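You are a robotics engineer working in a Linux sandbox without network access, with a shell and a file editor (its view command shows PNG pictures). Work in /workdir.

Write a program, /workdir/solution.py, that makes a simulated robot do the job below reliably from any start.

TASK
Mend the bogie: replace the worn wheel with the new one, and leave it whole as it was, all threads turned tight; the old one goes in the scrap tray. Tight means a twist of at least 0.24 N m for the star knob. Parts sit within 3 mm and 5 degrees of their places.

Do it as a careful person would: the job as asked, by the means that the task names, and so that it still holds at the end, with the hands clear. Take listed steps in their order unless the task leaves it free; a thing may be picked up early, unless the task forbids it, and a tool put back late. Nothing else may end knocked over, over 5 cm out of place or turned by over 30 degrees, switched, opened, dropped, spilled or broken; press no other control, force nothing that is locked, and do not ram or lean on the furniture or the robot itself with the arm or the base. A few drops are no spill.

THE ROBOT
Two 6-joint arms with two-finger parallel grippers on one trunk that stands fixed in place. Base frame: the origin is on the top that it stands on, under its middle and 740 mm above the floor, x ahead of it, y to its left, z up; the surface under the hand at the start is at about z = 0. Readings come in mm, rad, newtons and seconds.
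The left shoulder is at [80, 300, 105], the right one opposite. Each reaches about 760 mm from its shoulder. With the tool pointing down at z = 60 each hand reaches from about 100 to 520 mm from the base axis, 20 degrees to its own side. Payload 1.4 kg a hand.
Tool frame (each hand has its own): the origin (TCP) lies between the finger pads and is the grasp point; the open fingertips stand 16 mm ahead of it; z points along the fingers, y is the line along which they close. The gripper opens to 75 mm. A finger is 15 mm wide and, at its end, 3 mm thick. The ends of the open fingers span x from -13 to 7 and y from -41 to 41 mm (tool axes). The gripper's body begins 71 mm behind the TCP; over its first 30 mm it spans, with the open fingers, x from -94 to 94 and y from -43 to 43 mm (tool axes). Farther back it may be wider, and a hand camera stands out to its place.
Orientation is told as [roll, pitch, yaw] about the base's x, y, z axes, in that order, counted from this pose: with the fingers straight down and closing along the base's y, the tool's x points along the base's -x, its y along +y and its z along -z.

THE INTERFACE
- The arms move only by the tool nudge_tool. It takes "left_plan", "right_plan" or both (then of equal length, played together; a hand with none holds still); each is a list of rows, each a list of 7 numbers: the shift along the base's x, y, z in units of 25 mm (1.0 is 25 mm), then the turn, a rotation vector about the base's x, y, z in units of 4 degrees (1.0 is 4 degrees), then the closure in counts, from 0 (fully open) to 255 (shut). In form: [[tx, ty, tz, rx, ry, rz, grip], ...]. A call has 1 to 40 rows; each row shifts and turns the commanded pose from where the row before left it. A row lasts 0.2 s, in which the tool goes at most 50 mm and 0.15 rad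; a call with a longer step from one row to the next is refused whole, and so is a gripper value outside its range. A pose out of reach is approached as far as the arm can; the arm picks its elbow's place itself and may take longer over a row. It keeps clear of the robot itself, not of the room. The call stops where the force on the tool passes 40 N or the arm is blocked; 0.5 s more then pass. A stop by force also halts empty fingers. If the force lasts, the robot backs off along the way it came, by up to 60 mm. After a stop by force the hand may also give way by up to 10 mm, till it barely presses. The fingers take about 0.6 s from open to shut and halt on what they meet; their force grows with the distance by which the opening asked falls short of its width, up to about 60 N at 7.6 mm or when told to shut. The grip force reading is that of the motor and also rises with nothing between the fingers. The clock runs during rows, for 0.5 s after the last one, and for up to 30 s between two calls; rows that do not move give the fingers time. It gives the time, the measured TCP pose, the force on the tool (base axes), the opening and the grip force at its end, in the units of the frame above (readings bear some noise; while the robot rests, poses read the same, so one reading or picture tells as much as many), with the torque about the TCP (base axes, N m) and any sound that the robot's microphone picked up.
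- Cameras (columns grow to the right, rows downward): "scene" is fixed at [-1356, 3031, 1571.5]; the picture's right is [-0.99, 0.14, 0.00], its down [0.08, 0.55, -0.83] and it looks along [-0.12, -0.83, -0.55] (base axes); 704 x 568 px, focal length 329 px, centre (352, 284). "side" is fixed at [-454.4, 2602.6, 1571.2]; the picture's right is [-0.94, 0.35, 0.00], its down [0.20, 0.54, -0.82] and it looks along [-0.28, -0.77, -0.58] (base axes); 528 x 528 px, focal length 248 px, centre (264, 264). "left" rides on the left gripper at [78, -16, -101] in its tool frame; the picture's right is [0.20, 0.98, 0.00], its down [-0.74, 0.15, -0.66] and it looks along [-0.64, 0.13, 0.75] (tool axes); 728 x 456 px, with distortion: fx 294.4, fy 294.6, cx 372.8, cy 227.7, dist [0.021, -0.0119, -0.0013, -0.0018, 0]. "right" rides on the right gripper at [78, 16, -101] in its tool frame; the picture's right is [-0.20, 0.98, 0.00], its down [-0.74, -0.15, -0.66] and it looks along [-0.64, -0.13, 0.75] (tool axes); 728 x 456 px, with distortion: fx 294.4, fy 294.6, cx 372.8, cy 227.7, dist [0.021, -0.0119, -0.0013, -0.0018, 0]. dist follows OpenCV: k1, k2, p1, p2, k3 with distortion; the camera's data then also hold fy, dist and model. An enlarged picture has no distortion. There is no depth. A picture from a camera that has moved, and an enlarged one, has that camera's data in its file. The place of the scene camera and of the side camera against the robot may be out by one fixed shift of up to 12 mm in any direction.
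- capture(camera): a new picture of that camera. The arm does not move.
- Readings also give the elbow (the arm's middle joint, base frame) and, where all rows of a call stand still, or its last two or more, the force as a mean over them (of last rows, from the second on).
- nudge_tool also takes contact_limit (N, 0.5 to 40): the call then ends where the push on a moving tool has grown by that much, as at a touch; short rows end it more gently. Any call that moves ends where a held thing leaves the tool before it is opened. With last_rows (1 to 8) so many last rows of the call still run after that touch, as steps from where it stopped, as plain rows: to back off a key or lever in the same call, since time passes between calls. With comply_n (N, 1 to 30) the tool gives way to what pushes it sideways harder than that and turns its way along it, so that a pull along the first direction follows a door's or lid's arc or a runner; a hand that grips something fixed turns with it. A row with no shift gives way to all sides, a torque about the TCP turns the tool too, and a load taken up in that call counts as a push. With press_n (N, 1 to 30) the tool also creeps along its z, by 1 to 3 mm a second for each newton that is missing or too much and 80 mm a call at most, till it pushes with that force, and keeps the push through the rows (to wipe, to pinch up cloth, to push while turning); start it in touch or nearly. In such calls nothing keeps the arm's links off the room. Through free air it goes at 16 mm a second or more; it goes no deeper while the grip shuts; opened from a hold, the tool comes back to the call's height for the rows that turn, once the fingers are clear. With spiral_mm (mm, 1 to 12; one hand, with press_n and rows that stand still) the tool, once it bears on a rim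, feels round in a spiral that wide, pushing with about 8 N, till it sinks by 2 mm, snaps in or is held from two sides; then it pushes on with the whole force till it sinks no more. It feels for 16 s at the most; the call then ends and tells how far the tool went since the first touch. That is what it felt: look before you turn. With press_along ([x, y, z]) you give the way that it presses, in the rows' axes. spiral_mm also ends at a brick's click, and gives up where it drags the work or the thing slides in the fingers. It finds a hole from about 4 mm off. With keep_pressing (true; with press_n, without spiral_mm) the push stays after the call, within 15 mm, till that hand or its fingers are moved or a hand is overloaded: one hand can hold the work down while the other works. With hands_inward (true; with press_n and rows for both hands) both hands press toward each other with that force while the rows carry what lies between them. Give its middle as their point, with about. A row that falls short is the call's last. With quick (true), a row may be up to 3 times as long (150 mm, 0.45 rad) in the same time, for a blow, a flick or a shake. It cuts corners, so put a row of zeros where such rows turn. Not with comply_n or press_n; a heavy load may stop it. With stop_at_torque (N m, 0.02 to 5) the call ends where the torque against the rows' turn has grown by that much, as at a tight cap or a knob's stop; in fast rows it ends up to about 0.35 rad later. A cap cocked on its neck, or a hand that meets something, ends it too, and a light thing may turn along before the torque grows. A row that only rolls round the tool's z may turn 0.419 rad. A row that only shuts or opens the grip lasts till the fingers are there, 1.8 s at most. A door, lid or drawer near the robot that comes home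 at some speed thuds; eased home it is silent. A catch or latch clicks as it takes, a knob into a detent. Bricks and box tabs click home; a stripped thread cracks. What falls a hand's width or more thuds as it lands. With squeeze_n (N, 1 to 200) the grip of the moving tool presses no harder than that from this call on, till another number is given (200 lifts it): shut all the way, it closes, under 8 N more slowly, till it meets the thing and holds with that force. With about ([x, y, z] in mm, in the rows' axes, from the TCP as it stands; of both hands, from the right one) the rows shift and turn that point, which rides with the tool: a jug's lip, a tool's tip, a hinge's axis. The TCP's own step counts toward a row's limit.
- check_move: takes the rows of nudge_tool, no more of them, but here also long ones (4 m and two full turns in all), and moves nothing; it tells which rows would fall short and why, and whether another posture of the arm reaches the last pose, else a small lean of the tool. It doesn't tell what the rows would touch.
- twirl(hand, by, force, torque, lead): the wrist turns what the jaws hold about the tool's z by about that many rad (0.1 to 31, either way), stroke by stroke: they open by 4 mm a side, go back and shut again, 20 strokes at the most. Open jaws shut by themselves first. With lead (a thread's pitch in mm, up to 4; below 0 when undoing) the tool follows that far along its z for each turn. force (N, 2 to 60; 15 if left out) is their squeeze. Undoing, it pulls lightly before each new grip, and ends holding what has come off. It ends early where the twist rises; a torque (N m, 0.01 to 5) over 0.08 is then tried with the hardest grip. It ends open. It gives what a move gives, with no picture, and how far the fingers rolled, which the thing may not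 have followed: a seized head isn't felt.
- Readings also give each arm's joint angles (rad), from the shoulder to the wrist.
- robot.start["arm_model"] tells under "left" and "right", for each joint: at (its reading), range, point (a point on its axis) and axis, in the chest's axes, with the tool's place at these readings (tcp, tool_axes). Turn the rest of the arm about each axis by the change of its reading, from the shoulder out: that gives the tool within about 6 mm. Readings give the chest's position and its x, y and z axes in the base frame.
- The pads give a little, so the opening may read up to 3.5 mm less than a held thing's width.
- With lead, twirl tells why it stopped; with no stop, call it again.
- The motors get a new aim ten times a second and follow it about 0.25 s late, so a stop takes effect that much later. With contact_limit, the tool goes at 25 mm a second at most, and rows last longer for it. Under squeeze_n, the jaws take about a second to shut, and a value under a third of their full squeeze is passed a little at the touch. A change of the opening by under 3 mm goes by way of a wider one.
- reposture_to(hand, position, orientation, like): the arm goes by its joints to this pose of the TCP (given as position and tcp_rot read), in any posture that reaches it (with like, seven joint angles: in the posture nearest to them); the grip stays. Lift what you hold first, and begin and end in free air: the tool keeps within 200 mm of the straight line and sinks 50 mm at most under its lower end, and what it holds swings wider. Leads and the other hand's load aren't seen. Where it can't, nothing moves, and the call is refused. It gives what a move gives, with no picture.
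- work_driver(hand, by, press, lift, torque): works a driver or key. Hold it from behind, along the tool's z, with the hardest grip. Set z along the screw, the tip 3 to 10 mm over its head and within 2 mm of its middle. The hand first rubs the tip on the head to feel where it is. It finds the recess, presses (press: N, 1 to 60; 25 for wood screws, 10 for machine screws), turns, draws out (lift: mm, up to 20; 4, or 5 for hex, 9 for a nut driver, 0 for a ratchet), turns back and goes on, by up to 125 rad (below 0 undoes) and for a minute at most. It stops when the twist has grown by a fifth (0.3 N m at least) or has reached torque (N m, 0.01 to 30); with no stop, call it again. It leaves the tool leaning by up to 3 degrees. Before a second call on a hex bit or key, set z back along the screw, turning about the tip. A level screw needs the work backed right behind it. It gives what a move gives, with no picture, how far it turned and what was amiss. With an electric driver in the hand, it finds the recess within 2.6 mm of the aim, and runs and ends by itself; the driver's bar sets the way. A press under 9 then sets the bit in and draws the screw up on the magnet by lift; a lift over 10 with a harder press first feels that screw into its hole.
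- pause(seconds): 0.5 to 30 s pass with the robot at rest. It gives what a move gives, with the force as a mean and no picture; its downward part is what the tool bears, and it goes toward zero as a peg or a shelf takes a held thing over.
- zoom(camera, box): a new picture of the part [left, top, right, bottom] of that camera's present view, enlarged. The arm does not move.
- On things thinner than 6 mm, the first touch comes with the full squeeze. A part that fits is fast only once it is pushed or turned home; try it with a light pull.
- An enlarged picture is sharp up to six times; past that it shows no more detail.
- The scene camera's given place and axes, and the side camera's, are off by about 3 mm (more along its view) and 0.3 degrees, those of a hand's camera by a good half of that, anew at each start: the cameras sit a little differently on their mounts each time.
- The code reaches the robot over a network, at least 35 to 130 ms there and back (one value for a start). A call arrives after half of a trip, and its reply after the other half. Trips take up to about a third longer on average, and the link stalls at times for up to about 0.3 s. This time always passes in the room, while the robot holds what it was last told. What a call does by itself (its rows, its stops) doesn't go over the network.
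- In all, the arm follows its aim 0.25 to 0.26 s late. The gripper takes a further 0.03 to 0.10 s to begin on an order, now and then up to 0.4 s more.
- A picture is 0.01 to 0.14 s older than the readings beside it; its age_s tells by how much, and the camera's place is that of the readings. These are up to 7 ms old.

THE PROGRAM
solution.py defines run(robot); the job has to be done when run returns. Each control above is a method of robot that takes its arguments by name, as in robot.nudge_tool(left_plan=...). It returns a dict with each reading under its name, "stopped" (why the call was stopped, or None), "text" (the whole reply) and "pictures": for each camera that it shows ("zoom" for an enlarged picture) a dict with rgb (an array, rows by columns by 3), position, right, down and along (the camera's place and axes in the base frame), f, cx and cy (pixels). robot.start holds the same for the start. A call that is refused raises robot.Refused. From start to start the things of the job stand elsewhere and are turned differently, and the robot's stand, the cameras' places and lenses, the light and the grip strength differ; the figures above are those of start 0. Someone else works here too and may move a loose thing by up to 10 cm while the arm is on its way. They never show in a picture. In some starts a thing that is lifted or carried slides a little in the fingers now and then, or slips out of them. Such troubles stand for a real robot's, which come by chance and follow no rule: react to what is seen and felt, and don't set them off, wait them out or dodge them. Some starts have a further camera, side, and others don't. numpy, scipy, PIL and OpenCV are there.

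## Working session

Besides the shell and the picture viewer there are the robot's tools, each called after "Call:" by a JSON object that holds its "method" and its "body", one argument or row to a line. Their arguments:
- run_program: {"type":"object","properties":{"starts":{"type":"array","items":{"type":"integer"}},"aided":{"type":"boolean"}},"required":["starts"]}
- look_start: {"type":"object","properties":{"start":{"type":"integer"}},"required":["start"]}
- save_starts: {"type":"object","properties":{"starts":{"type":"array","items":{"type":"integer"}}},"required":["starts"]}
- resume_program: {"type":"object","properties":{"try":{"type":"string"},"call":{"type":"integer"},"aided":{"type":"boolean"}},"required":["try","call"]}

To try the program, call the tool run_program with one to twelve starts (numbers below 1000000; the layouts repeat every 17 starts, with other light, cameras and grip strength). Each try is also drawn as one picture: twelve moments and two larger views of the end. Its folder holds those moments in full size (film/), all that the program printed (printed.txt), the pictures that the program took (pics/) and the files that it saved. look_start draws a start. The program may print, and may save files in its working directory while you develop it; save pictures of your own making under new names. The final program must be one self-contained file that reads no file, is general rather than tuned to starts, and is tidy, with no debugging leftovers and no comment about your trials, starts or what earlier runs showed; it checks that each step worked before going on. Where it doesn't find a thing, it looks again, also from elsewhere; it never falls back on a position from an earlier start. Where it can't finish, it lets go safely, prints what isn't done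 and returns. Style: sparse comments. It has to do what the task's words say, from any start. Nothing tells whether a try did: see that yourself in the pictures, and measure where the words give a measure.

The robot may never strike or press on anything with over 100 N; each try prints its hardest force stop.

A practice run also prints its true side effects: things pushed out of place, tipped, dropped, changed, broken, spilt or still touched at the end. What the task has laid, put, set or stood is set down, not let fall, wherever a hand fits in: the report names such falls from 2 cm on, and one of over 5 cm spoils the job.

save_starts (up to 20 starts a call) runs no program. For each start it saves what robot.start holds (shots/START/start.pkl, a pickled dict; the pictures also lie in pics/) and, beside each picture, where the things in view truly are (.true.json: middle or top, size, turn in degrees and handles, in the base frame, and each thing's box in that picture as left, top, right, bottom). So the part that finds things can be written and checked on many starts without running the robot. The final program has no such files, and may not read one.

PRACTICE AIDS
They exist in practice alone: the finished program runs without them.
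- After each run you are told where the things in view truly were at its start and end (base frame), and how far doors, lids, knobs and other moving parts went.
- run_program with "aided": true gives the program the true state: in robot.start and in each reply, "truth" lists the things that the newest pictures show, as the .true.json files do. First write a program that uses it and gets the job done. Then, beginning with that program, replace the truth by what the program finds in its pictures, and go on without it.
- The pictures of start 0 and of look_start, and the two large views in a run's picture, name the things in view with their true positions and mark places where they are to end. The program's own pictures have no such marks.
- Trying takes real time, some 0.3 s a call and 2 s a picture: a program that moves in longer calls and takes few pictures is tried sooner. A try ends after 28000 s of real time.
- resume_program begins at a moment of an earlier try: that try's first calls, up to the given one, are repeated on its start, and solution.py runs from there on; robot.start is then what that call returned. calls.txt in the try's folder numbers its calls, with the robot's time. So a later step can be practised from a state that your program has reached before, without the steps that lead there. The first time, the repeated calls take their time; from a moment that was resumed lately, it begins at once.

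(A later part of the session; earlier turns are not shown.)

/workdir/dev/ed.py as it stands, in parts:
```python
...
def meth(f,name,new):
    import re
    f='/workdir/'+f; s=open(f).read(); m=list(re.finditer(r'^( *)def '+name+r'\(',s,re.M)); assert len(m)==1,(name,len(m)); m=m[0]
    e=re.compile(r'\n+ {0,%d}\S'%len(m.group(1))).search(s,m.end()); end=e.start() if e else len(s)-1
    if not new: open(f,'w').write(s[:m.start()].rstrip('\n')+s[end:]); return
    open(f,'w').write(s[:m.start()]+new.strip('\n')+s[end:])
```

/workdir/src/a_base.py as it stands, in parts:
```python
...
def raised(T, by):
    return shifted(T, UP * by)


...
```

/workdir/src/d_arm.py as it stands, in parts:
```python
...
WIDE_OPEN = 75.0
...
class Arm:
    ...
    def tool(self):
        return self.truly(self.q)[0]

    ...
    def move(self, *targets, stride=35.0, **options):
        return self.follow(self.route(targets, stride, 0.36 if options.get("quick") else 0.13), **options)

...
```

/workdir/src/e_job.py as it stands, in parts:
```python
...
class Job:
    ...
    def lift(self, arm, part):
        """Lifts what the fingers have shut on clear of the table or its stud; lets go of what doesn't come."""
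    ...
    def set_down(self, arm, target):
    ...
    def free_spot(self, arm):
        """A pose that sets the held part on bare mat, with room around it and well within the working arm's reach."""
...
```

```bash
cd /workdir && sed -n 1,330p src/e_job.py
```

```text
# ---------------------------------------------------------------- the job

NEAR_FINGERS, FINGERTIPS = [130, 0, 610, 300], [250, 130, 490, 280]
PITCH, THREAD = 1.25, 7.5
TIGHT = 0.6  # N m as read, which leaves room for the wrist's friction over the 0.24 N m asked


class Part(Body):
    """A loose thing. The pads take it `grip` over its foot, where it has these widths along x and y."""

    def __init__(self, name, solids, seat=None, widths=(0, 0), grip=0.0):
        super().__init__(solids, seat)
        self.name, self.seat, self.widths, self.grip = name, seat, widths, grip
        self.points = np.vstack([s.edges[::4, :3] for s in solids] + [s.corners.mean(0) * (1, 1, 0) for s in solids])
        self.size = np.ptp(self.points, axis=0)
        self.round, self.fallen, self.lean, self.free_thread = widths[0] == widths[1], False, 0.0, 0.0

    @property
    def middle(self):
        return apply(self.pose, UP * self.size / 2)

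    def across(self, tool):
        return self.widths[np.abs(tool[:3, 1] @ self.pose[:3, :2]).argmax()]

    def on_stud(self):
        return (self.seat is not None and norm(self.xy - self.seat[:2, 3]) < 4
                and self.pose[2, 3] < STUD_TOP - 2 and tilt_of(self.pose) < 0.2)

    def over_seat(self):
        return self.pose[2, 3] - self.seat[2, 3]

    def resting(self, xy, axes):
        """The pose on the table, turned like this, with the middle over a point."""
        return pose((*(xy[:2] - axes[:2, 2] * self.size[2] / 2), -(self.points @ axes[2]).min()), axes)

    def attitudes(self, yaw):
        """The ways in which it may lie."""
        tips = [(0, 0, 0)]
        if self.fallen and self.round:
            tips += [rot(UP * k * np.pi / 3) @ (tilt, 0, 0) for k in range(6) for tilt in (0.6, np.pi / 2)] + [(np.pi, 0, 0)]
        elif self.fallen:
            return [rot(UP * yaw) @ rot((0, pitch, 0)) @ rot((k * np.pi / 2, 0, 0))
                    for k in range(4) for pitch in (0, 0.3, -0.3)]
        return rot(UP * yaw) @ rot(tips)

    def above(self, tool, gap):
        """The tool's pose, raised till the fingertips are this far over the part."""
        return raised(tool, self.corners()[:, 2].max() + gap - apply(tool, UP * 16)[2])


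class Job:
    def __init__(self, robot):
        self.arms = [Arm(robot, "left"), Arm(robot, "right")]
        self.fixed, self.parts = [], []
        self.trunk = Body(robot_shape(), np.eye(4))
        self.cells = np.mgrid[-100:800:10, -700:700:10, 0:1].reshape(3, -1).T.astype(float)
        self.bare = np.zeros(len(self.cells), bool)

    def things(self, but=None):
        return self.fixed + [part for part in self.parts if part is not but and part.pose is not None]

    # ------------------------------------------------------------ seeing

    def look(self, arm, box=None):
        """Takes a picture, and corrects the arm by where the bogie's frame is in it."""
        arm.residue = np.zeros(6)
        view, origin = arm.picture(box), pose(arm.tool[:3, 3])
        bogie, others = joined(self.fixed, origin), self.things()[len(self.fixed):]
        reaches = (12, 6, 4, 2.5) if arm.calibrated else (30, 20, 12, 6, 3)
        if track(view, bogie, others + [view.hand], arm.uncertainty()[1], reaches) > 0.5:
            arm.correct(origin @ inv(bogie.pose) @ arm.tool, bogie.spread)
            arm.locate(view).anchored = True
        if arm.held:
            arm.held.pose = arm.tool @ arm.hold
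        if arm.calibrated or view.anchored:
            pixels, bodies = view.project(self.cells), self.things() + [view.hand, self.trunk]
            seen = view.shows(pixels)
            seen[seen] = cast(bodies, view.camera[:3, 3], view.rays(pixels[seen]))[3] < 0
            self.bare[seen] = view.chance(pixels[seen], MAT) > 0.5
        return view

    def confirm(self, arm, part, spread, box=NEAR_FINGERS):
        """Moves a part to where a new picture shows it, if that is near where it is thought to be."""
        view = self.look(arm, box)
        turns = (0, 0.35, -0.35) if part in self.knobs and not arm.held else (0,)
        body, score = best_fit(view, [Body(part.solids, part.pose @ flat(0, 0, 0, turn)) for turn in turns],
                               self.things(part) + [view.hand], spread, (24, 12, 6, 4, 2.5))
        edge_on = abs(unit(view.camera[:3, 3] - part.pose[:3, 3]) @ part.pose[:3, 2]) < 0.55
        if score < (0.18 if edge_on else 0.35):
            return False
        part.pose = body.pose
        return True

    def landed(self, part, place, way):
        """Where a part comes to rest on the table or on another thing, coming along a way from above."""
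        points, things = apply(place, part.points), self.things(part)
        shifts = [way * (z - points[:, 2].min()) / way[2] for z in range(80, -1, -4)]
        free = [clearance(points + shift, things) > -2 for shift in shifts[1:]]
        return shifted(place, shifts[(free + [False]).index(False)])

    def find(self, view, part, near=None):
        """Looks for a part all over a picture, or near a point in it."""
        others, places, last_yaw = self.things(part) + [view.hand, self.trunk], [], 0.0
        if part.pose is not None and part.seat is not None:
            last_yaw = yaw_of(part.pose)
            places = [part.pose, flat(*part.seat[:3, 3] + UP * THREAD * (part in self.knobs), last_yaw)]
        height, lengths = 0.6 * part.size[2], (0.5 * part.size[0], 2.4 * part.size[0])
        for middle, yaw in footprints(view, part.solids[0].colour, height, lengths, others):
            if near is None or norm(middle - near[:2]) < 60 + near[2]:
                for axes in part.attitudes(last_yaw + wrap(yaw - last_yaw, np.pi)):
                    place = part.resting(middle, axes)
                    higher = self.landed(part, place, np.r_[middle, height] - view.camera[:3, 3])
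                    places += [place, higher] if higher[2, 3] > place[2, 3] + 6 else [place]
        spread = doubt(12, 12, 12, 0.2, 0.2, 0.3) if part.fallen else doubt(20, 20, 3, 0.02, 0.02, 0.4)
        body, score = best_fit(view, [Body(part.solids, place) for place in places], others, spread, (20, 12, 6, 4, 2.5))
        if score > 0.45:
            part.pose = body.pose
        return score > 0.45

    def examine(self, arm, part):
        """Tells whether a look from close by shows how a fallen part lies."""
        bearing = arm.bearing(part.middle)
        for spin in (0, 1.2, -1.2):
            target = part.above(arm.outward(bearing, np.clip(arm.reach(part.middle) + 25, 150, 450), 0, spin), 50)
            target = raised(target, self.headroom(arm, target, 0))
            if arm.clears_robot(*self.way(arm, target)):
                self.travel(arm, target)
                if self.find(self.look(arm), part, part.middle):
                    part.fallen = False
                    return True
        return False

    def lookouts(self, arm):
        """Poses near the shoulder from which the hand's camera sees the table."""
        bearings = np.array([-0.2, -1.0, -1.6, 0.6]) * np.sign(arm.shoulder[1])
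        return ([arm.leaned(arm.outward(b, 194, 230), 0.4) for b in bearings]
                + [arm.outward(b, 160, 150) for b in bearings[[3, 0, 1, 2]]])

    def over_bogie(self, arm):
        middle = self.fixed[0].xy
        reach = min(arm.reach(middle) - 10, 340)
        return [arm.outward(arm.bearing(middle) - 0.12 * spin, reach, 130, spin) for spin in (0, 1.2, -1.2)]

    def retire(self, arm):
        self.travel(arm, arm.outward(0.5 * np.sign(arm.shoulder[1]), 170, 145))

    def ready(self, arm):
        """Gets the other arm out of the way, and calibrates this one if it is new to the work."""
        for other in self.arms:
            if other is not arm and other.calibrated and abs(other.tool[1, 3]) < abs(other.shoulder[1]):
                self.retire(other)
        if not arm.calibrated:
            self.unfold(arm)
            self.calibrate(arm)

    def calibrate(self, arm):
        """Learns an arm's flaws from three close views of the bogie, and gives these."""
        views = []
        for target in self.over_bogie(arm):
            self.travel(arm, target)
            views.append(self.look(arm))
        arm.calibrated = True
        if not any(view.anchored for view in views):
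            raise Failed(f"the {arm.side} hand doesn't see the bogie")
        return views

    def unfold(self, arm):
        """Draws the hand in from its start, and learns from the fingertips how its camera sits."""
        arm.move(arm.outward(0, 180, 155))
        for bearing in (0.6, -1.2, 0):
            arm.move(arm.outward(bearing * np.sign(arm.shoulder[1]), 170, 155))
            view = arm.picture(FINGERTIPS)
            if track(view, view.hand, [], doubt(1.6, 1.6, 1.6, 0.003, 0.003, 0.003), (24, 16, 8, 4, 2.5)) > 0.55:
                arm.mount = inv(view.hand.pose) @ view.camera
                return

    def find_bogie(self):
        arm = self.arm
        self.unfold(arm)
        for target in self.lookouts(arm):
            arm.move(target)
            body, score = find_bogie(arm.picture())
            if score > 0.45:
                break
        else:
            raise Lost("the bogie isn't to be found")
        # The readings err mostly by a turn about the TCP, so the bogie is levelled about that point.
        level = shifted(arm.tool, (0, 0, 0), np.cross(body.pose[:3, 2], UP)) @ inv(arm.tool) @ body.pose
        B = flat(*level[:2, 3], 0, yaw_of(level))
        arm.correct(B @ inv(body.pose) @ arm.tool, doubt(4, 4, 4, 0.015, 0.015, 0.015))
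        self.fixed = [Body(body.solids, B)]
        side = worn_side(self.calibrate(arm), B)
        self.fixed = [Body(frame_shape(), B), Body(wheel_shape(ORANGE), B @ flat(-side * STUD_X, 0, WHEEL_SEAT))]
        axle = B @ flat(side * STUD_X, 0, WHEEL_SEAT)
        self.worn = Part("worn wheel", wheel_shape(BROWN), axle, (52, 52), 16)
        self.new = Part("new wheel", wheel_shape(ORANGE), axle, (52, 52), 16)
        self.guard = Part("guard", guard_shape(), B @ flat(0, 0, GUARD_SEAT), (32, 14), 21)
        self.knobs = [Part(name, knob_shape(), B @ flat(s * STUD_X, 0, KNOB_SEAT), (34, 34), 12)
                      for name, s in (("right knob", 1), ("left knob", -1))]
        self.tray = Part("scrap tray", tray_shape())
        self.new.pose = None
        self.parts = [self.worn, self.new, self.guard, self.tray] + self.knobs
        # The leaflet stands behind the bogie, so an arm that would come from there stays at rest.
        self.arms = [one for one in self.arms if one is arm or apply(inv(B), np.r_[one.shoulder, 0])[1] < 200]
        self.trunk.pose = arm.base

    def search(self, *parts):
        """Looks for parts from where the hand is, then from all round, then with the other hand."""
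        missing = list(parts)
        for arm in self.arms:
            self.ready(arm)
            for target in [None] + self.over_bogie(arm)[:1] + self.lookouts(arm) + self.over_bogie(arm)[1:]:
                if target is not None:
                    self.travel(arm, target)
                view = self.look(arm)
                missing = [part for part in missing
                           if not self.find(view, part) or part.fallen and not self.examine(arm, part)]
                if not missing:
                    return
        raise Lost(f"the {missing[0].name} isn't to be found")

    def check_hold(self, arm):
        if abs(arm.width - arm.held.across(arm.tool)) > 6:
            part, arm.held = arm.held, None
            part.pose, part.fallen = self.landed(part, part.pose, -UP), True
            raise Failed(f"the {part.name} isn't in the fingers")

    def inspect_hold(self, arm):
        """Measures how the part lies in the fingers, and tells whether it is seen there."""
        self.check_hold(arm)
        seen = self.confirm(arm, arm.held, doubt(4, 4, 4, 0.08, 0.08, 0.2))
        arm.hold = inv(arm.tool) @ arm.held.pose
        return seen

    # ------------------------------------------------------------ moving things

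    def headroom(self, arm, tool, floor):
        """How much higher than at this pose the hand and its load pass over all things."""
        points, things, rise = apply(tool, hand_points(arm.width)), self.things(arm.held), 0
        if arm.held:
            points = np.vstack([points, apply(tool @ arm.hold, arm.held.points)])
        while points[:, 2].min() + rise < floor or clearance(points + UP * rise, things) < (11 if arm.held else 17):
            rise += 3
        return rise

    def way(self, arm, target):
        """Poses that lead to a target over all things between. A load stays as low as it can."""
        poses = [arm.tool] + [arm.truly(q)[0] for q in arm.route([target], 20, 0.3)]
        floor = (33 if arm.held else 105) * (norm(between(arm.tool, target) * (1, 1, 0, 0, 0, 80)) > 40)
        heights, rises = np.array([(T[2, 3], self.headroom(arm, T, floor)) for T in poses]).T
        needed = maximum_filter1d((heights + rises) * (rises > 0), 3)
        needed = np.minimum(np.maximum.accumulate(needed), np.maximum.accumulate(needed[::-1])[::-1])
        poses = list(map(raised, poses, np.maximum(needed - heights, 0)))
        return poses[:1] + poses + poses[-1:] + [target]

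    def travel(self, arm, target):
        arrived = arm.move(*self.way(arm, target), quick=arm.held is None)
        if arm.held:
            self.check_hold(arm)
        if not arrived:
            raise Failed("the arm was stopped on its way")

    def easiest(self, arm, choices, part):
        """Of (cost, pose) choices for the tool, the cheapest that is in reach and keeps the hand and the arm clear."""
        hand, things, rated = hand_points(part.widths[0] + 14), self.things(part) + [self.trunk], []
        for cost, target in choices:
            points = apply(target, hand)
            gap = clearance(points, things) if points[:, 2].min() > 2 else 0
            if gap > 0:
                rated.append((cost + 8 * max(0, 14 - gap), target))
        for _, target in sorted(rated, key=lambda choice: choice[0]):
            if arm.posture(target, lean=0.04) is not None and arm.clears_robot(*self.way(arm, raised(target, 25)), target):
                return target
        raise Failed(f"the hand can't get to where the {part.name} is or has to go")

    def grasp(self, arm, part, least_lean=0.0):
        """The best pose from which an arm can take a part; one that lies over is taken slantwise."""
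        axes, point, bearing = part.pose[:3, :3], apply(part.pose, UP * part.grip), arm.bearing(part.middle)
        tip = unit(np.cross(UP, axes[:, 2])) * tilt_of(part.pose)
        if part.round:
            first = bearing if norm(tip) < 0.15 else np.arctan2(tip[1], tip[0])
            yaws = [(0, first + k * np.pi / 10) for k in range(20)]
        else:
            yaws = [(400 * (1 - k % 2), yaw_of(rot(-tip) @ axes) + k * np.pi / 2) for k in range(4)]
        if norm(tip) < 0.15:
            tip, slants, leans = np.zeros(3), [0], least_lean + np.arange(4) / 10
        else:
            slants, leans = np.arange(-2.56, 2.57, 0.08), [0]
        choices, hands = [], {width: hand_points(width + 14) for width in part.widths}
        for (cost, yaw), slant, lean in product(yaws, slants, leans):
            R = rot(tip) @ rot(UP * yaw) @ FINGERS_DOWN @ rot((0, slant, 0))
            T = arm.leaned(pose(point - R @ (PADS + 2 * UP * (abs(slant) > 0.5)), R), lean)
            if R[2, 2] < -0.65 and clearance(apply(T, hands[part.across(T)]), [part]) > 1:
                spin = abs(wrap(yaw_of(T) - bearing))
                choices.append((cost + spin * (10 + 200 * lean) + 300 * (lean + abs(slant) + abs(R[2, 1]) / 3), T))
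        return self.easiest(arm, choices, part)

    def lean_for(self, arm, part, place):
        """How far the fingers must lean to bring a part to a place."""
        for lean in np.arange(0, 1, 0.1):
            spins = (0, 1.6) if lean == 0 else (0,)
            poses = [fingers_down(place[:2], place[2] + part.grip + PADS[2], arm.bearing(place) + spin) for spin in spins]
            if any(arm.posture(arm.leaned(T, lean)) is not None for T in poses):
                return lean
        raise Failed(f"the place for the {part.name} is out of reach")

    def approach(self, arm, part):
        """Brings the open hand just over a part, following it if it has been moved."""
        for _ in range(5):
            before = part.pose
            self.travel(arm, part.above(self.grasp(arm, part), 22))
            if not self.confirm(arm, part, doubt(8, 8, 2 + 6 * np.sin(tilt_of(before)), 0.03, 0.03, 0.3)):
                self.search(part)
            elif norm(between(before, part.pose)[:3]) < 12:
                return
        raise Failed(f"the {part.name} isn't where it was seen")

    def reach_down(self, arm, part, grasp, *way, **options):
        """Brings the fingers down on both sides of a part, as wide open as the room allows."""
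        across = part.across(grasp)
        room = clearance(apply(grasp, hand_points(across + 14)), self.things(part))
        opening = min(across + np.clip(room + 7, 13, 22), WIDE_OPEN)
        arm.move(*way, raised(grasp, 10), grasp, opening=opening, **options)
        for _ in range(3):
            if norm(between(grasp, arm.tool)[:3]) < 7 and arm.settle(grasp):
                return
            arm.move(part.above(arm.tool, 9), part.above(grasp, 9))
            arm.settle(part.above(grasp, 9))
```

```bash
cd /workdir && sed -n 330,660p src/e_job.py
```

```text
            arm.settle(part.above(grasp, 9))
            arm.move(grasp, stride=5)
        raise Failed(f"the fingers don't get round the {part.name}")

    def pick(self, arm, part, lean=0.0):
        self.approach(arm, part)
        grasp = self.grasp(arm, part, lean)
        self.reach_down(arm, part, grasp, *self.way(arm, part.above(grasp, 18))[1:-1])
        arm.follow([arm.q], opening=0, touching=True)
        self.lift(arm, part)

    def lift(self, arm, part):
        """Lifts what the fingers have shut on clear of the table or its stud; lets go of what doesn't come."""
        arm.held, arm.hold = part, inv(arm.tool) @ part.pose
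        self.check_hold(arm)
        rise = max(self.headroom(arm, arm.tool, 14), (STUD_TOP + 12 - part.pose[2, 3]) * part.on_stud())
        target = raised(arm.tool, rise)
        arm.move(target, stride=8, touching=True)
        if target[2, 3] - arm.tool[2, 3] > 9:
            arm.held = None
            raise Failed(f"the {part.name} doesn't come free")
        self.inspect_hold(arm)

    def release(self, arm):
        """Opens, rises, and tells whether the part is seen to have stayed."""
        part, arm.held = arm.held, None
        arm.move(raised(arm.tool, max(30, STUD_TOP + 28 - arm.tool[2, 3] if part.on_stud() else 0)),
                 stride=15, opening=part.across(arm.tool) + 14)
        return self.confirm(arm, part, doubt(4, 4, 3, 0.03, 0.03, 0.2))

    def set_down(self, arm, target):
        part, place = arm.held, target @ arm.hold
        self.travel(arm, raised(target, 14))
        self.inspect_hold(arm)
        target = shifted(target, place[:3, 3] - (target @ arm.hold)[:3, 3])
        arm.move(raised(target, -3), stride=5, touching=True)
        if not self.release(arm) or tilt_of(part.pose) > 0.15:
            part.fallen = True
            if not self.examine(arm, part):
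                self.search(part)

    def stances(self, arm):
        """The held part's attitudes, as nearly upright as the table lets the hand bring it, with their costs."""
        upright = rot(UP * yaw_of(arm.held.pose))
        tool = pose(axes=upright @ arm.hold[:3, :3].T @ FINGERS_DOWN)
        tips = {max(0.0, tilt_of(tool) - limit) for limit in (0.65, 0.8)}
        return [(300 * tip, rot(tip * unit(np.cross(tool[:3, 2], UP))) @ upright) for tip in tips]

    def free_spot(self, arm):
        """A pose that sets the held part on bare mat, with room around it and well within the working arm's reach."""
        part, choices, stances = arm.held, [], self.stances(arm)
        things = self.things(part) + [self.trunk]
        spots = self.cells[self.bare & (apply(inv(self.fixed[0].pose), self.cells)[:, 1] < 0)]
        costs = 0.8 * norm(spots[:, :2] - part.xy) + np.maximum(0, 200 - norm(spots))
        for one in {arm, self.arm}:
            costs += 2.5 * np.abs(one.reach(spots) - np.clip(one.reach(spots), 200 if part.round else 250, 340))
        for i in np.argsort(costs):
            covered = self.cells[~self.bare & (norm(self.cells - spots[i]) < 100)]
            for (cost, axes), turn in product(stances, np.arange(12) * np.pi / 6):
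                place = part.resting(spots[i], rot(UP * turn) @ axes)
                target = place @ inv(arm.hold)
                spin = abs(wrap(yaw_of(target) - arm.bearing(spots[i])))
                if spin < 2 and not np.all(np.abs(apply(inv(place), covered)) < part.size / 2 + 10, axis=1).any():
                    room = clearance(apply(place, part.points), things)
                    if room > 25:
                        choices.append((costs[i] + cost + 15 * spin + 4 * max(0, 40 - room), target))
            if len(choices) > 800:
                break
        return self.easiest(arm, choices, part)

    # ------------------------------------------------------------ the knobs' threads

    def on_knob(self, knob, spin, lift=0.0):
        xy = knob.seat[:2, 3]
        upright = fingers_down(xy, knob.pose[2, 3] + knob.grip + lift, self.arm.bearing(xy)) @ pose(-PADS)
        return flat(*xy, 0, spin) @ flat(*-xy) @ self.arm.leaned(upright, knob.lean)

    def spin(self, knob):
        return wrap(yaw_of(self.arm.tool) - self.arm.bearing(knob.xy))

    def stroke(self, knob, sense):
        """Picks the lean at which the hand can swing round a knob, and gives the ends of that swing.

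        It begins where the fingers come down clear of the guard's grip block."""
        spins, block = sense * np.linspace(-2.3, 2.3, 93), Body(self.guard.solids[1:2], self.guard.seat)
        hand = hand_points(knob.widths[0] + 13)
        for knob.lean in np.arange(0, 0.4, 0.04):
            reached = np.array([self.arm.posture(self.on_knob(knob, spin, 25)) is not None for spin in spins])
            if reached[np.abs(spins) < 1.2].all():
                gaps = [clearance(apply(self.on_knob(knob, spin, -knob.over_seat()), hand), [block]) for spin in spins[reached]]
                return spins[reached][np.argmax(np.minimum(gaps, 4.5))], spins[reached][-1]
        raise Failed(f"the {knob.name} is out of reach")

    def regrip(self, knob, spin):
        """Opens, swings back over the knob and comes down on it again."""
        way = [self.on_knob(knob, s, 20) for s in (self.spin(knob), spin, spin, spin)]
        self.reach_down(self.arm, knob, self.on_knob(knob, spin), *way, quick=True)

    def turn(self, knob, spin, lean_on=0.0, pull=0.0, **options):
        """Shuts on the knob and turns it along its thread, aiming lean_on mm too low, and pull mm up at the end."""
        arm, start = self.arm, self.spin(knob)
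        spins = np.linspace(start, spin, int(abs(spin - start) / 0.33) + 2)[1:]
        way = [self.on_knob(knob, s, (s - start) * PITCH / (2 * np.pi) - lean_on) for s in spins]
        done = arm.move(*way, raised(way[-1], pull), opening=0 if arm.opening else None, touching=True, **options)
        if abs(arm.width - knob.widths[0]) > 6:
            raise Failed(f"the fingers have lost the {knob.name}")
        turned = self.spin(knob) - start
        rise = turned * PITCH / (2 * np.pi)
        knob.pose = knob.pose @ flat(0, 0, np.clip(rise, -knob.over_seat(), THREAD - knob.over_seat()), turned)
        knob.free_thread += rise
        return done

    def gauge(self, knob):
        """Measures from above how high a knob stands on its stud."""
        self.travel(self.arm, self.on_knob(knob, np.clip(self.spin(knob), -1.2, 1.2), 29))
        if not self.confirm(self.arm, knob, doubt(1, 1, 4, 0.02, 0.02, 0.5)):
            raise Failed(f"the {knob.name} isn't seen on its stud")
        knob.pose = flat(*knob.seat[:2, 3], max(knob.pose[2, 3], KNOB_SEAT), yaw_of(knob.pose))

    def unscrew(self, knob):
        first, last = self.stroke(knob, 1)
        self.gauge(knob)
        for _ in range(20):
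            self.regrip(knob, first)
            before = self.arm.tool[2, 3]
            self.turn(knob, last, pull=11, quick=True)
            rise = self.arm.tool[2, 3] - before
            if rise > 5.5:
                knob.pose = raised(knob.pose, rise - 1)
                return self.lift(self.arm, knob)
        raise Failed(f"the {knob.name} doesn't come off")

    def tighten(self, knob):
        """Runs a knob down, fast only where its thread is known to be free, then twists it tight in small steps."""
        arm = self.arm
        self.fit(knob)
        first, last = self.stroke(knob, -1)
        self.gauge(knob)
        for _ in range(20):
            self.regrip(knob, first)
            self.turn(knob, last, lean_on=1.5, quick=bool(knob.free_thread > 1.2), stop_at_torque=0.25)
            while arm.torque[2] < TIGHT and self.spin(knob) > last + 0.2:
                here, ahead = (arm.route([self.on_knob(knob, self.spin(knob) - by)])[-1] for by in (0, 0.1))
                if not arm.send([arm.aim + ahead - here]):
                    raise Failed(f"the hand was stopped on the {knob.name}")
            if arm.torque[2] >= TIGHT:
                arm.move(raised(arm.tool, 29), opening=knob.widths[0] + 14)
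                self.gauge(knob)
                if knob.over_seat() > 2:
                    raise Failed(f"the {knob.name} binds before it is home")
                return
        raise Failed(f"the {knob.name} doesn't come tight")

    # ------------------------------------------------------------ the steps

    def take(self, part, lean=0.0):
        """Gets a part squarely into the working hand, first bringing it over or standing it up if need be."""
        arm, helper = self.arm, self.arms[-1]
        if part in self.knobs and part.on_stud():
            return self.unscrew(part)
        for _ in range(5):
            far = not part.on_stud() and arm.reach(part.xy) > max(420, helper.reach(part.xy))
            hand = helper if far else arm
            self.ready(hand)
            self.pick(hand, part, lean * (hand is arm))
            slant = tilt_of(FINGERS_DOWN @ hand.hold[:3, :3])
            if hand is arm and -0.15 < slant - lean < 0.25 and part.across(arm.tool) == part.widths[0]:
                return
            self.set_down(hand, self.free_spot(hand))
        raise Failed(f"the {part.name} can't be taken squarely")

    def lay_aside(self, part):
        if part.pose[2, 3] > 10 or clearance(apply(part.pose, part.points), self.fixed) < 5:
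            self.take(part)
            self.set_down(self.arm, self.free_spot(self.arm))

    def in_tray(self, part):
        x, y, z = apply(inv(self.tray.pose), part.middle)
        return max(abs(x), abs(y)) < 50 and z < 35

    def scrap(self, part):
        arm, tray = self.arm, self.tray
        if self.in_tray(part):
            return
        self.take(part, self.lean_for(arm, part, np.r_[tray.xy + 20 * unit(arm.shoulder - tray.xy), 10]))
        for _ in range(4):
            swing, before = arm.bearing(tray.xy) - yaw_of(arm.tool), tray.pose
            target = self.easiest(arm, [(np.hypot(x, y) + 15 * abs(spin),
                                         flat(*apply(tray.pose, (x, y, 4)), yaw_of(part.pose) + swing + spin) @ inv(arm.hold))
                                        for x in (-26, -13, 0, 13, 26) for y in (-26, -13, 0, 13, 26)
                                        for spin in np.linspace(-1.6, 1.6, 9)], part)
            self.travel(arm, raised(target, 45))
            if not self.confirm(arm, tray, doubt(12, 12, 3, 0.01, 0.01, 0.1), None):
                self.search(tray)
            elif norm(between(before, tray.pose)[:3]) < 5:
                self.set_down(arm, target)
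                break
        if arm.held or not self.in_tray(part):
            raise Failed(f"the {part.name} isn't in the tray")

    def line_up(self, part, rim, tolerance):
        """Trims the hand till a picture shows that a dip of the shoulder will bring the part to this pose."""
        arm, seen = self.arm, False
        for _ in range(25):
            point = arm.hold[:3, 3]
            height = part.pose[2, 3] - rim[2, 3]
            miss = between(arm.truly(arm.dipped(point, height))[0] @ arm.hold, rim)[[0, 1, 5]] * (1, 1, not part.round)
            size = max(norm(miss[:2]), abs(miss[2]) * 70)
            if size > 4 or not 1 < height < 8.5:
                arm.move(shifted(arm.tool, (*miss[:2], 4.5 - height), UP * miss[2]))
            elif size > tolerance + 0.15 * seen:
                arm.follow([arm.q + arm.by_wrist(point, *miss)])
            elif seen:
                return
            else:
                self.inspect_hold(arm)
            seen = size <= tolerance and 1 < height < 8.5

    def ease_over(self, part, rim, tolerance):
        """Gets the held part's hole past the end of a stud or axle, trying again a little aside where it sits up."""
        arm = self.arm
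        arm.move(raised(rim, 4.5) @ inv(arm.hold), stride=6)
        if not self.inspect_hold(arm):
            raise Failed(f"the {part.name} isn't seen in the fingers")
        for k in range(10):
            aside = 0.45 * np.sqrt(k) * np.array([np.cos(2.4 * k), np.sin(2.4 * k)])
            self.line_up(part, rim @ flat(*aside, 0, 0.005 * np.sin(1.3 * k)), tolerance)
            hover = arm.q
            arm.follow([arm.dipped(arm.hold[:3, 3], part.pose[2, 3] - rim[2, 3] + 7.5)], touching=True)
            self.check_hold(arm)
            if part.pose[2, 3] < rim[2, 3] - 3:
                return
            arm.follow([hover])
        raise Failed(f"the {part.name} doesn't go over its stud")

    def fit(self, part):
        """Slides a part down over its stud or studs."""
        arm = self.arm
        depth = THREAD if part in self.knobs else 0.0
        if part.on_stud() and part.over_seat() < depth + 2.5:
            return
        self.take(part)
        rim = raised(part.seat, STUD_TOP - part.seat[2, 3])
        if part.round:
            start = yaw_of(part.pose) - yaw_of(rim) + arm.bearing(rim[:3, 3]) - yaw_of(arm.tool)
            turns = [(10 * abs(spin - 0.3), start + spin) for spin in np.linspace(-2, 2, 21)]
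        else:
            turns = [(0, 0), (60, np.pi)]
        choices = [(cost + 400 * lean, arm.leaned(rim @ flat(0, 0, 12, turn) @ inv(arm.hold), lean))
                   for cost, turn in turns for lean in (0, 0.05, 0.1)]
        target = self.easiest(arm, choices, part)
        rim = flat(*rim[:3, 3], yaw_of(target @ arm.hold))
        self.travel(arm, target)
        self.ease_over(part, rim, 0.9 if part is self.new else 0.4)
        if part is self.new:
            self.ease_over(part, raised(rim, GUARD_SEAT - STUD_TOP), 0.4)
        arm.move(raised(rim, part.seat[2, 3] + depth - 3 - STUD_TOP) @ inv(arm.hold), stride=5, touching=True)
        self.check_hold(arm)
        if part.over_seat() > depth + 4:
            raise Failed(f"the {part.name} doesn't go all the way down")
        part.free_thread = depth
        if not (self.release(arm) and part.on_stud() and part.over_seat() < depth + 2.5):
            raise Failed(f"the {part.name} doesn't sit in its place")

    def clear_hand(self, arm):
        """After a mishap, sets down what a hand holds and raises it."""
        if arm.held:
            self.lift(arm, arm.held)
            self.set_down(arm, self.free_spot(arm))
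        if arm.tool[2, 3] < 105:
            arm.move(raised(arm.tool, 115 - arm.tool[2, 3]), stride=15, opening=np.clip(arm.width + 14, 48, WIDE_OPEN))

    def attempt(self, step, part):
        for tries_left in range(5, -1, -1):
            try:
                if tries_left < 5:
                    for arm in self.arms:
                        self.clear_hand(arm)
                    self.search(part)
                return step(part)
            except Failed as error:
                if not tries_left or isinstance(error, Lost):
                    raise
                print(f"Trying again: {error}.")

    def steps(self):
        return ([(self.lay_aside, part, f"take off the {part.name}") for part in self.knobs + [self.guard]]
                + [(self.scrap, self.worn, "put the worn wheel in the scrap tray")]
                + [(self.fit, part, f"fit the {part.name}") for part in [self.new, self.guard] + self.knobs[::-1]]
                + [(self.tighten, knob, f"screw the {knob.name} tight") for knob in self.knobs])

    def leave(self):
        """Ends with both hands empty and away from the work."""
        for arm in self.arms:
            for tries_left in range(2, -1, -1):
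                try:
                    if arm.held and not tries_left:
                        drop = arm.held.pose[2, 3] - self.landed(arm.held, arm.held.pose, -UP)[2, 3]
                        arm.move(raised(arm.tool, -max(drop, 0)), stride=5, touching=True)
                        self.release(arm)
                    self.clear_hand(arm)
                    if arm.calibrated:
                        self.retire(arm)
                    break
                except Failed as error:
                    print(f"While clearing the {arm.side} hand: {error}.")


def run(robot):
    job, steps = Job(robot), []
    try:
        job.find_bogie()
        steps = job.steps()
        job.search(job.new, job.tray)
        while steps:
            job.attempt(*steps[0][:2])
            steps.pop(0)
        print("Done: the new wheel is in, both knobs are tight and the worn wheel is in the scrap tray.")
    except (Failed, robot.Refused) as error:
        print(f"Stopped: {error}. Not done:", "; ".join(words for _, _, words in steps) or "the whole job")
    job.leave()
```

```bash
cd /workdir && for f in dev/mk.sh dev/full.py dev/harness.py dev/common.py dev/ed.py dev/lg.py dev/sh.py dev/mv.py dev/map.py dev/t22.py dev/w1.py; do echo "=== $f"; cat $f; done; ls runs | tail -20; df -h /workdir | tail -1
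```

```text
=== dev/mk.sh
#!/bin/bash
cd /workdir; if [ -z "$1" ]; then cat src/*.py > solution.py; else cat src/*.py dev/harness.py "$@" > solution.py; fi; python3 -m py_compile solution.py && rm -rf __pycache__
=== dev/full.py

RESUME=None
_track=track; _best=best_fit; R=None; CUR={}
def track(view,body,others,spread,reaches=(16,8,4,2.5)):
    sh=_track(view,body,others,spread,reaches); body.share=sh
    if CUR.get('n')!=R.n: CUR.update(n=R.n,b=[])
    CUR['b'].append(body); overlay(view,CUR['b'],f'o{R.n:03}.jpg'); return sh
def note(*a):
    with open('trace.txt','a') as f: print(R.n,*a,file=f)
def best_fit(*a):
    b,sc=_best(*a); CUR['score']=(round(float(sc),2),round(float(getattr(b,'share',0)),2),len(a[1])); return b,sc
def pz(T): return f'{T[:3,3].round(1)} yaw {np.degrees(yaw_of(T)):.1f} tilt {np.degrees(tilt_of(T)):.1f}' if T is not None else None
def wrapm(cls,name,after):
    f=getattr(cls,name)
    def g(s,*a,**k):
        pre=(R.n,a[0].tool if a and isinstance(a[0],Arm) else None); r=f(s,*a,**k); after(s,r,pre,*a,**k); return r
    setattr(cls,name,g)
def near(p): return [t[1:] for t in truth(R,p.name.split()[-1]) if p.pose is None or norm(t[1][:2]-p.xy)<45]
wrapm(Job,'look',lambda s,r,pre,arm,box=None: note('look',arm.side[0],r.anchored,round(getattr(CUR['b'][-1],'share',0),2),(between(pre[1],arm.tool)*DEG).round(1)))
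wrapm(Job,'confirm',lambda s,r,pre,arm,p,*a: note('  confirm',p.name,r,CUR['score'],pz(p.pose),near(p)))
wrapm(Job,'find',lambda s,r,pre,v,p,*a: note('  find',p.name,r,CUR['score'],pz(p.pose),near(p),round(time.process_time())))
wrapm(Job,'turn',lambda s,r,pre,k,*a,**kw: note('turn',r,R.last['clock'],'over',round(k.over_seat(),2),'spin',round(s.spin(k),2),(between(s.on_knob(k,s.spin(k)),s.arm.tool)*DEG).round(1),s.arm.force,s.arm.torque[2],s.arm.width,near(k)))
wrapm(Arm,'settle',lambda s,r,pre,T,*a,**k: R.n>pre[0] and note('  settle',r,R.n-pre[0],(between(T,s.tool)*DEG).round(1)))
def _fl(s,r,pre,path,opening=None,touching=False,**k):
    if path and not touching:
        with open('lag.txt','a') as f: _print(R.n,s.side[0],'miss',((s.q-path[-1])*1000).round(),'aim',((s.aim-s.q)*1000).round(),between(s.truly(path[-1])[0],s.tool)[:3].round(1),k,file=f)
wrapm(Arm,'follow',_fl)
wrapm(Job,'reach_down',lambda s,r,pre,*a,**k: R.n>pre[0]+2 and note('  reach_down',R.n-pre[0]))
wrapm(Job,'line_up',lambda s,r,pre,p,rim,tol: note('  line_up',R.n-pre[0],(between(rim,p.pose)*DEG).round(1)))
wrapm(Job,'ease_over',lambda s,r,pre,p,rim,tol: note('  eased',R.n-pre[0],(between(rim,p.pose)*DEG).round(1),s.arm.force))
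def run(robot):
    global R
    R=robot=Rec(robot); t0=time.time(); job=None
    try:
        if RESUME: job,first=load(robot,*RESUME)
        else:
            job=Job(robot); job.find_bogie(); note('flaws',job.arm.flaws*np.r_[[1000]*12,1,1,1]); job.search(job.new,job.tray); first=0
        for i,(step,part,words) in enumerate(job.steps()):
            if i<first: continue
            dump(robot,(job,i)); note('STEP',words); job.attempt(step,part)
        print('done')
    except Failed as e: print('FAILED',e,robot.n)
    finally:
        robot.save(); print('real',round(time.time()-t0),'cpu',round(time.process_time()))
    job.leave()
_print=print
def print(*a,**k):
    _print(*a,**k)
    if 'file' not in k: note('PRINT',*a)
=== dev/harness.py

# ---- dev harness
import pickle, time, os, sys
np.set_printoptions(precision=2,suppress=True,linewidth=190)
DEG=np.array([1,1,1,57.3,57.3,57.3])
STD=('clock','left_','right_','chest','left joints','right joints')
class Rec:
    def __init__(s,robot): s._r=robot; s.start=robot.start; s.Refused=robot.Refused; s.log=[]; s.n=0; s.verbose=False
    def __getattr__(s,name):
        if name.startswith('__'): raise AttributeError(name)
        def f(**kw):
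            t0=time.time(); r=getattr(s._r,name)(**kw); s.n+=1; r['real']=time.time()-t0
            r2=dict(r); r2['pictures']={k:{**v,'rgb':cv2.imencode('.png',v['rgb'])[1]} for k,v in r['pictures'].items()}
            s.log.append((s.n,name,kw,r2)); s.last=r
            ex=[l for l in r['text'].split('\n') if l and not l.startswith(STD)]
            if name not in('capture','zoom','check_move') and (ex or r['stopped']) and 'every row is' not in r['text'] and 'torque grew' not in r['text']: print(f'  [{s.n}]',' | '.join(ex).replace('; the commanded pose is now the measured one','').replace('hand out of reach, approached as far as the arm can','')[:200])
            return r
        return f
    def save(s): pickle.dump(s.log,open('log.pkl','wb'))
def brief(a): return f'tool {a.tool[:3,3]} tilt {np.degrees(unrot(a.tool[:3,:3]@FINGERS_DOWN))} F {a.force} w {a.width} lag {((a.aim-a.q)*1000).round()}'
def truth(robot,*names):
    return [(t['name'],t['centre'],t['yaw'],t['tilt']) for t in robot.last.get('truth',[]) if 'centre' in t and any(n in t['name'] for n in names)]
def overlay(v,bodies,name):
    im=v.rgb.clip(0,255).astype('u1')
    for b in bodies:
        if not hasattr(b,'debug'): continue
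        local,found,normals,w,miss=b.debug[:5]
        for p,m,ww in zip(found-normals*miss[:,None],miss,w):
            q=tuple(int(x) for x in np.clip(p*16,-1e6,1e6))
            cv2.circle(im,q,12,(0,0,255) if ww<.1 else (0,255,255) if abs(m)<1.2 else (255,0,255),-1,cv2.LINE_AA,4)
    cv2.imwrite(name,im[::-1,::-1,::-1])

class _P(pickle.Pickler):
    def persistent_id(s,o):
        if isinstance(o,Rec): return 'robot'
        if (isinstance(o,type) or callable(o) and hasattr(o,'__code__')) and globals().get(getattr(o,'__name__',''))is o and o.__module__==__name__: return o.__name__
class _U(pickle.Unpickler):
    def persistent_load(s,n): return s.robot if n=='robot' else globals()[n]
def dump(robot,obj):
    with open(f's{robot.n:03}.pkl','wb') as f: _P(f).dump(obj)
def load(robot,run,n):
    u=_U(open(f'/workdir/runs/{run}/s{n:03}.pkl','rb')); u.robot=robot; robot.n=n; return u.load()
=== dev/common.py
import sys,pickle,glob,time,json,os; sys.path.insert(0,'/workdir/dev')
for _f in sorted(glob.glob('/workdir/src/*.py')): exec(compile(open(_f).read(),_f,'exec'))
from show import pics
from montage import montage
np.set_printoptions(precision=2,suppress=True,linewidth=170)
def draw(v,bodies,s=1.0):
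    im=cv2.resize(v.rgb.clip(0,255).astype('u1'),None,fx=s,fy=s,interpolation=cv2.INTER_CUBIC)
    for b in bodies:
        if not hasattr(b,'debug'): continue
        local,found,normals,w,miss=b.debug[:5]
        for p,m,ww in zip(v.project(apply(b.pose,local)),miss,w):
            q=tuple(int(x) for x in np.clip(((p+.5)*s-.5)*16,-1e6,1e6))
            cv2.circle(im,q,14,(0,0,255) if ww<.1 else (0,255,255) if abs(m)<1.2 else (255,0,255),-1,cv2.LINE_AA,4)
    return im[::-1,::-1].copy()
def toolp(r,h): return pose(r[h+'_position'],Rotation.from_euler('xyz',r[h+'_tcp_rot']).as_matrix()@FINGERS_DOWN)
DEG=np.array([1,1,1,57.3,57.3,57.3])
class FakeRobot:
    def __init__(s,start=0): s.start=pickle.load(open(f'/workdir/shots/{start}/start.pkl','rb'))
def log(run): return pickle.load(open(f'/workdir/runs/{run}/log.pkl','rb'))
def pic_of(e):
    p=dict(list(e[3]['pictures'].values())[0]); p['rgb']=cv2.imdecode(p['rgb'],1); return p
class _U(pickle.Unpickler):
    def persistent_load(s,n): return None if n=='robot' else globals()[n]
def state(run,n): return _U(open(f'/workdir/runs/{run}/s{n:03}.pkl','rb')).load()[0]
def view_at(arm,e):
    arm.note(e[3]) if arm.side+'_position' in e[3] else None
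    v=View(pic_of(e)); v.camera=arm.tool@arm.mount; return v
def pz(T): return f'{T[:3,3].round(2)} rot {np.degrees(unrot(T[:3,:3])).round(2)}'
=== dev/ed.py
def sub(f,a,b):
    f='/workdir/'+f; s=open(f).read(); assert s.count(a)==1,(f,a,s.count(a)); open(f,'w').write(s.replace(a,b))
A,V,S,D,J='src/a_base.py','src/b_vision.py','src/c_shapes.py','src/d_arm.py','src/e_job.py'
def meth(f,name,new):
    import re
    f='/workdir/'+f; s=open(f).read(); m=list(re.finditer(r'^( *)def '+name+r'\(',s,re.M)); assert len(m)==1,(name,len(m)); m=m[0]
    e=re.compile(r'\n+ {0,%d}\S'%len(m.group(1))).search(s,m.end()); end=e.start() if e else len(s)-1
    if not new: open(f,'w').write(s[:m.start()].rstrip('\n')+s[end:]); return
    open(f,'w').write(s[:m.start()]+new.strip('\n')+s[end:])
=== dev/lg.py
from common import *
run=sys.argv[1]; a,b=int(sys.argv[2]),int(sys.argv[3]); rows=len(sys.argv)>4
for n,name,kw,r in log(run):
    if a<=n<=b:
        h='right' if 'right_plan' in kw else 'left'
        pl=kw.get(h+'_plan')
        if h+'_position' not in r: print(n,name); continue
        print(n,name,len(pl) if pl else '',{k:v for k,v in kw.items() if 'plan' not in k},r['clock'],r[h+'_position'],np.array(r[h+'_joint angles'])[[0,1,3,4,5,6]].round(3).tolist(),r[h+'_ft_force'],r[h+'_ft_torque'][2],r[h+'_width'],r['stopped'] or '')
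        if rows and pl: print(np.array(pl)*[25,25,25,4,4,4,1])
=== dev/sh.py
from common import *
L={e[0]:e for e in log(sys.argv[1]) if e[3]['pictures']}
idx=[int(i) for i in sys.argv[4:]]
montage([pic_of(L[i])['rgb'][::-1,::-1].copy() for i in idx],'pics/a.png',int(sys.argv[2]),int(sys.argv[3]),[str(i) for i in idx])
=== dev/mv.py
from common import *
# when did things move (truth)
for run in sys.argv[2:]:
    last=None
    for n,name,kw,r in log(run):
        t=[(t['centre'],t['yaw'],t['tilt']) for t in r.get('truth',[]) if 'centre' in t and t['name']==sys.argv[1]]
        if t and t!=last: print(run,n,r.get('clock'),t); last=t
=== dev/map.py
from common import *
def mapimg(job,extra=()):
    S=0.5; im=np.full((int(900*S),int(1400*S),3),60,np.uint8)
    P=lambda p:(int((700-p[1])*S),int((800-p[0])*S))
    for c in job.cells[job.bare]: cv2.circle(im,P(c),3,(60,130,80),-1)
    for b in job.things()+[job.trunk]+list(extra):
        for s in b.solids:
            h=cv2.convexHull(np.array([P(c) for c in apply(b.pose,s.corners)]))
            cv2.fillConvexPoly(im,h,[(60,130,80),(170,170,170),(10,10,10),(230,200,0),(240,120,0),(120,80,40),(220,30,30)][s.colour])
    for a in job.arms:
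        for r in (170,300,420): cv2.circle(im,P(a.shoulder),int(r*S),(255,255,255),1)
    return im
if __name__=='__main__':
    ims=[]
    for run in sys.argv[1:]:
        n=sorted(int(f[-7:-4]) for f in glob.glob(f'/workdir/runs/{run}/s*.pkl'))
        ims.append(mapimg(state(run,n[min(3,len(n)-1)])))
    montage(ims,'pics/a.png',2,700,sys.argv[1:])
=== dev/t22.py
from common import *
import map as M
class CM:
    def check_move(s,**k): return {'text':''}
job=state('027_start5',182); arm=job.arm; arm.robot=CM(); g=job.guard
for p in job.parts: p.fallen=False; p.grip-=10
ims=[]
for e in log('027_start5'):
    if e[1]=='nudge_tool' and e[0]>190: arm.note(e[3])
    if e[0] in (195,199,207,211,213):
        v=view_at(arm,e); arm.picture=lambda box=None: arm.locate(v); job.look(arm)
        g.pose=flat(261,146,64,-1.57); g.fallen=True; t0=time.time(); ok=job.find(v,g); print(e[0],ok,g.middle,pz(g.pose),time.time()-t0)
        b,sc=best_fit(v,[Body(g.solids,g.pose)],job.things(g)+[v.hand],doubt(1,1,1,.01,.01,.01),(2.5,)); print(sc); ims.append(draw(v,[b] if b else []))
t0=time.time(); T=job.grasp(arm,g); print(T,time.time()-t0)
arm.q=arm.aim=arm.posture(raised(T,20),.4); arm.held=g; arm.hold=inv(T)@g.pose; g.pose=arm.tool@arm.hold
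t0=time.time(); T=job.free_spot(arm); g.pose=T@arm.hold; print(T,g.pose,time.time()-t0)
ims.append(cv2.resize(M.mapimg(job),(728,456))); montage(ims,'pics/a.png',2,728,list('abcdef'))
=== dev/w1.py
# drop parts on purpose to get pictures of them lying over
def run(robot):
    global R
    R=robot=Rec(robot); job,_=load(robot,'027_start5',182); arm=job.arm
    for p in job.parts: p.fallen=False; p.grip-=10
    arm.limits=Arm(type('X',(),{'start':pickle.load(open('/workdir/shots/5/start.pkl','rb'))}),'left').limits
    try:
        k=job.knobs[0]
        for rnd in range(2):
            job.approach(arm,k)
            b=arm.bearing(k.middle)
            if rnd==0: g=arm.leaned(fingers_down(k.xy,k.pose[2,3]+12,b)@pose(-PADS),0.78)
            else: g=arm.leaned(fingers_down(k.middle[:2],17,b)@pose(-PADS),0.78)
            note(clearance(apply(g,hand_points(50)),job.things(k)),arm.posture(g),arm.clears_robot(raised(g,30),g))
            break
        for p,spot,lean in ((k,(200,-60),1.5),(k,(200,-60),1.2)):
            pass
    finally: robot.save()
020_start0
020_start2
020_start3
020_start8
021_start0
022_start0
023_start0
024_start0
024_start2
024_start3
024_start8
025_start0
026_start0
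026_start13
026_start2
026_start9
027_start0
027_start2
027_start4
027_start5
/dev/vda        252G  3.8G   78G   5% /
```

```bash
cd /workdir && cat > /tmp/e.py <<'E'
import sys; sys.path.insert(0,'/workdir/dev')
from ed import *
meth(J,'clear_hand','''
    def clear_hand(self, arm):
        """After a mishap, sets down what a hand holds, then opens and raises it."""
        if arm.held:
            self.lift(arm, arm.held)
            self.set_down(arm, self.free_spot(arm))
        if arm.tool[2, 3] < 105 or arm.width < 25:
            arm.move(raised(arm.tool, max(0, 115 - arm.tool[2, 3])), stride=15,
                     opening=np.clip(arm.width + 14, 48, WIDE_OPEN))
''')
E
python3 /tmp/e.py && dev/mk.sh dev/full.py
```

```text
(no output)
```

Call:
{"method": "run_program", "body": {
  "starts": [2,4,5,1],
  "aided": true
}}

```text
start 2: the program ran to its end; ended at 389 s after 172 calls; force stops 0; side effects: none; picture: runs/028_start2/film.png
truly, at the start (base frame, mm): wheel middle [448.0, 91.0, 38.0], turned 180.0 degrees; wheel middle [25.0, 109.0, 13.0], turned -112.0 degrees; wheel guard middle [400.0, 91.0, 65.0], turned -180.0 degrees; star knob middle [448.0, 91.0, 70.0], turned -180.0 degrees; star knob middle [352.0, 91.0, 70.0], turned -180.0 degrees; worn wheel middle [352.0, 91.0, 38.0], turned 180.0 degrees; scrap tray top [680.0, 91.0, 4.0], turned -180.0 degrees; leaflet middle [427.0, -123.0, 133.0], turned -171.0 degrees; scrap tray middle [680.0, 91.0, 18.0], turned -180.0 degrees
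truly, at the end (base frame, mm): wheel middle [448.0, 91.0, 38.0], turned 180.0 degrees; wheel middle [25.0, 109.0, 13.0], turned -112.0 degrees; wheel guard middle [400.0, 91.0, 65.0], turned -180.0 degrees; star knob middle [435.0, 96.0, 76.0], turned -143.0 degrees; star knob middle [344.0, 182.0, 9.0], turned -90.0 degrees; worn wheel middle [352.0, 91.0, 38.0], turned 180.0 degrees; scrap tray top [680.0, 91.0, 4.0], turned -180.0 degrees; leaflet middle [427.0, -123.0, 133.0], turned -171.0 degrees
Trying again: the left knob doesn't come off.
Trying again: the hand can't get to where the left knob is or has to go.
Trying again: the hand can't get to where the left knob is or has to go.
Trying again: the hand can't get to where the left knob is or has to go.
Trying again: the hand can't get to where the left knob is or has to go.
FAILED the hand can't get to where the left knob is or has to go 164
real 347 cpu 26
While clearing the left hand: the hand can't get to where the left knob is or has to go.
While clearing the left hand: the hand can't get to where the left knob is or has to go.

start 4: the program ran to its end; ended at 678 s after 286 calls; force stops 0; side effects: none; picture: runs/028_start4/film.png
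truly, at the start (base frame, mm): wheel middle [430.0, 199.0, 13.0], turned 34.0 degrees; scrap tray top [309.0, 430.0, 4.0], turned -90.0 degrees; scrap tray middle [309.0, 430.0, 18.0], turned -90.0 degrees; leaflet middle [638.0, 241.0, 133.0], turned -83.0 degrees
truly, at the end (base frame, mm): wheel middle [309.0, 198.0, 38.0], turned -90.0 degrees; wheel middle [309.0, 102.0, 38.0], turned 8.0 degrees; wheel guard middle [309.0, 151.0, 65.0], turned -90.0 degrees; star knob middle [309.0, 198.0, 70.0], turned -101.0 degrees; star knob middle [309.0, 102.0, 70.0], turned 165.0 degrees; scrap tray middle [309.0, 430.0, 18.0], turned -90.0 degrees
  [25] left : row 1 (row 1: the arm can't take that pose from this posture; short by 0.0 mm and 0.052 rad)
  [26] left : row 2 (row 2: joint 6 at its end (1 is at the shoulder); short by 7.0 mm and 0.14 rad)
  [34] left : row 1 (row 1: the arm can't take that pose from this posture; short by 0.0 mm and 0.052 rad)
  [66] left : row 1 (row 1: the arm can't take that pose from this posture; short by 0.0 mm and 0.052 rad)
  [67] left : row 2 (row 2: joint 6 at its end (1 is at the shoulder); short by 5.0 mm and 0.14 rad)
done
real 770 cpu 44

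start 5: the program ran to its end; ended at 686 s after 325 calls; force stops 0; side effects: none; picture: runs/028_start5/film.png
truly, at the start (base frame, mm): scrap tray middle [259.0, 430.0, 18.0], turned -90.0 degrees; leaflet middle [577.0, 137.0, 133.0], turned -91.0 degrees
truly, at the end (base frame, mm): wheel middle [259.0, 198.0, 38.0], turned -90.0 degrees; wheel middle [259.0, 102.0, 38.0], turned 13.0 degrees; wheel guard middle [259.0, 151.0, 65.0], turned -90.0 degrees; star knob middle [259.0, 198.0, 70.0], turned 165.0 degrees; star knob middle [259.0, 102.0, 70.0], turned -53.0 degrees; worn wheel middle [257.0, 433.0, 17.0], turned -28.0 degrees; scrap tray middle [259.0, 430.0, 18.0], turned -90.0 degrees; leaflet middle [577.0, 137.0, 133.0], turned -91.0 degrees
Trying again: the left knob isn't seen on its stud.
done
real 810 cpu 45

start 1: the program ran to its end; ended at 859 s after 514 calls; force stops 0; side effects: none; picture: runs/028_start1/film.png
truly, at the start (base frame, mm): leaflet middle [495.0, 206.0, 133.0], turned -106.0 degrees; scrap tray middle [259.0, 530.0, 18.0], turned -90.0 degrees
truly, at the end (base frame, mm): wheel middle [259.0, 298.0, 38.0], turned -90.0 degrees; wheel middle [259.0, 202.0, 38.0], turned -168.0 degrees; wheel guard middle [259.0, 249.0, 65.0], turned -90.0 degrees; star knob middle [259.0, 298.0, 70.0], turned 148.0 degrees; star knob middle [259.0, 202.0, 70.0], turned -39.0 degrees; worn wheel middle [259.0, 526.0, 17.0], turned -14.0 degrees; scrap tray middle [259.0, 530.0, 18.0], turned -90.0 degrees; leaflet middle [495.0, 206.0, 133.0], turned -106.0 degrees
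Trying again: the fingers don't get round the left knob.
Trying again: the fingers don't get round the right knob.
done
real 958 cpu 54
```

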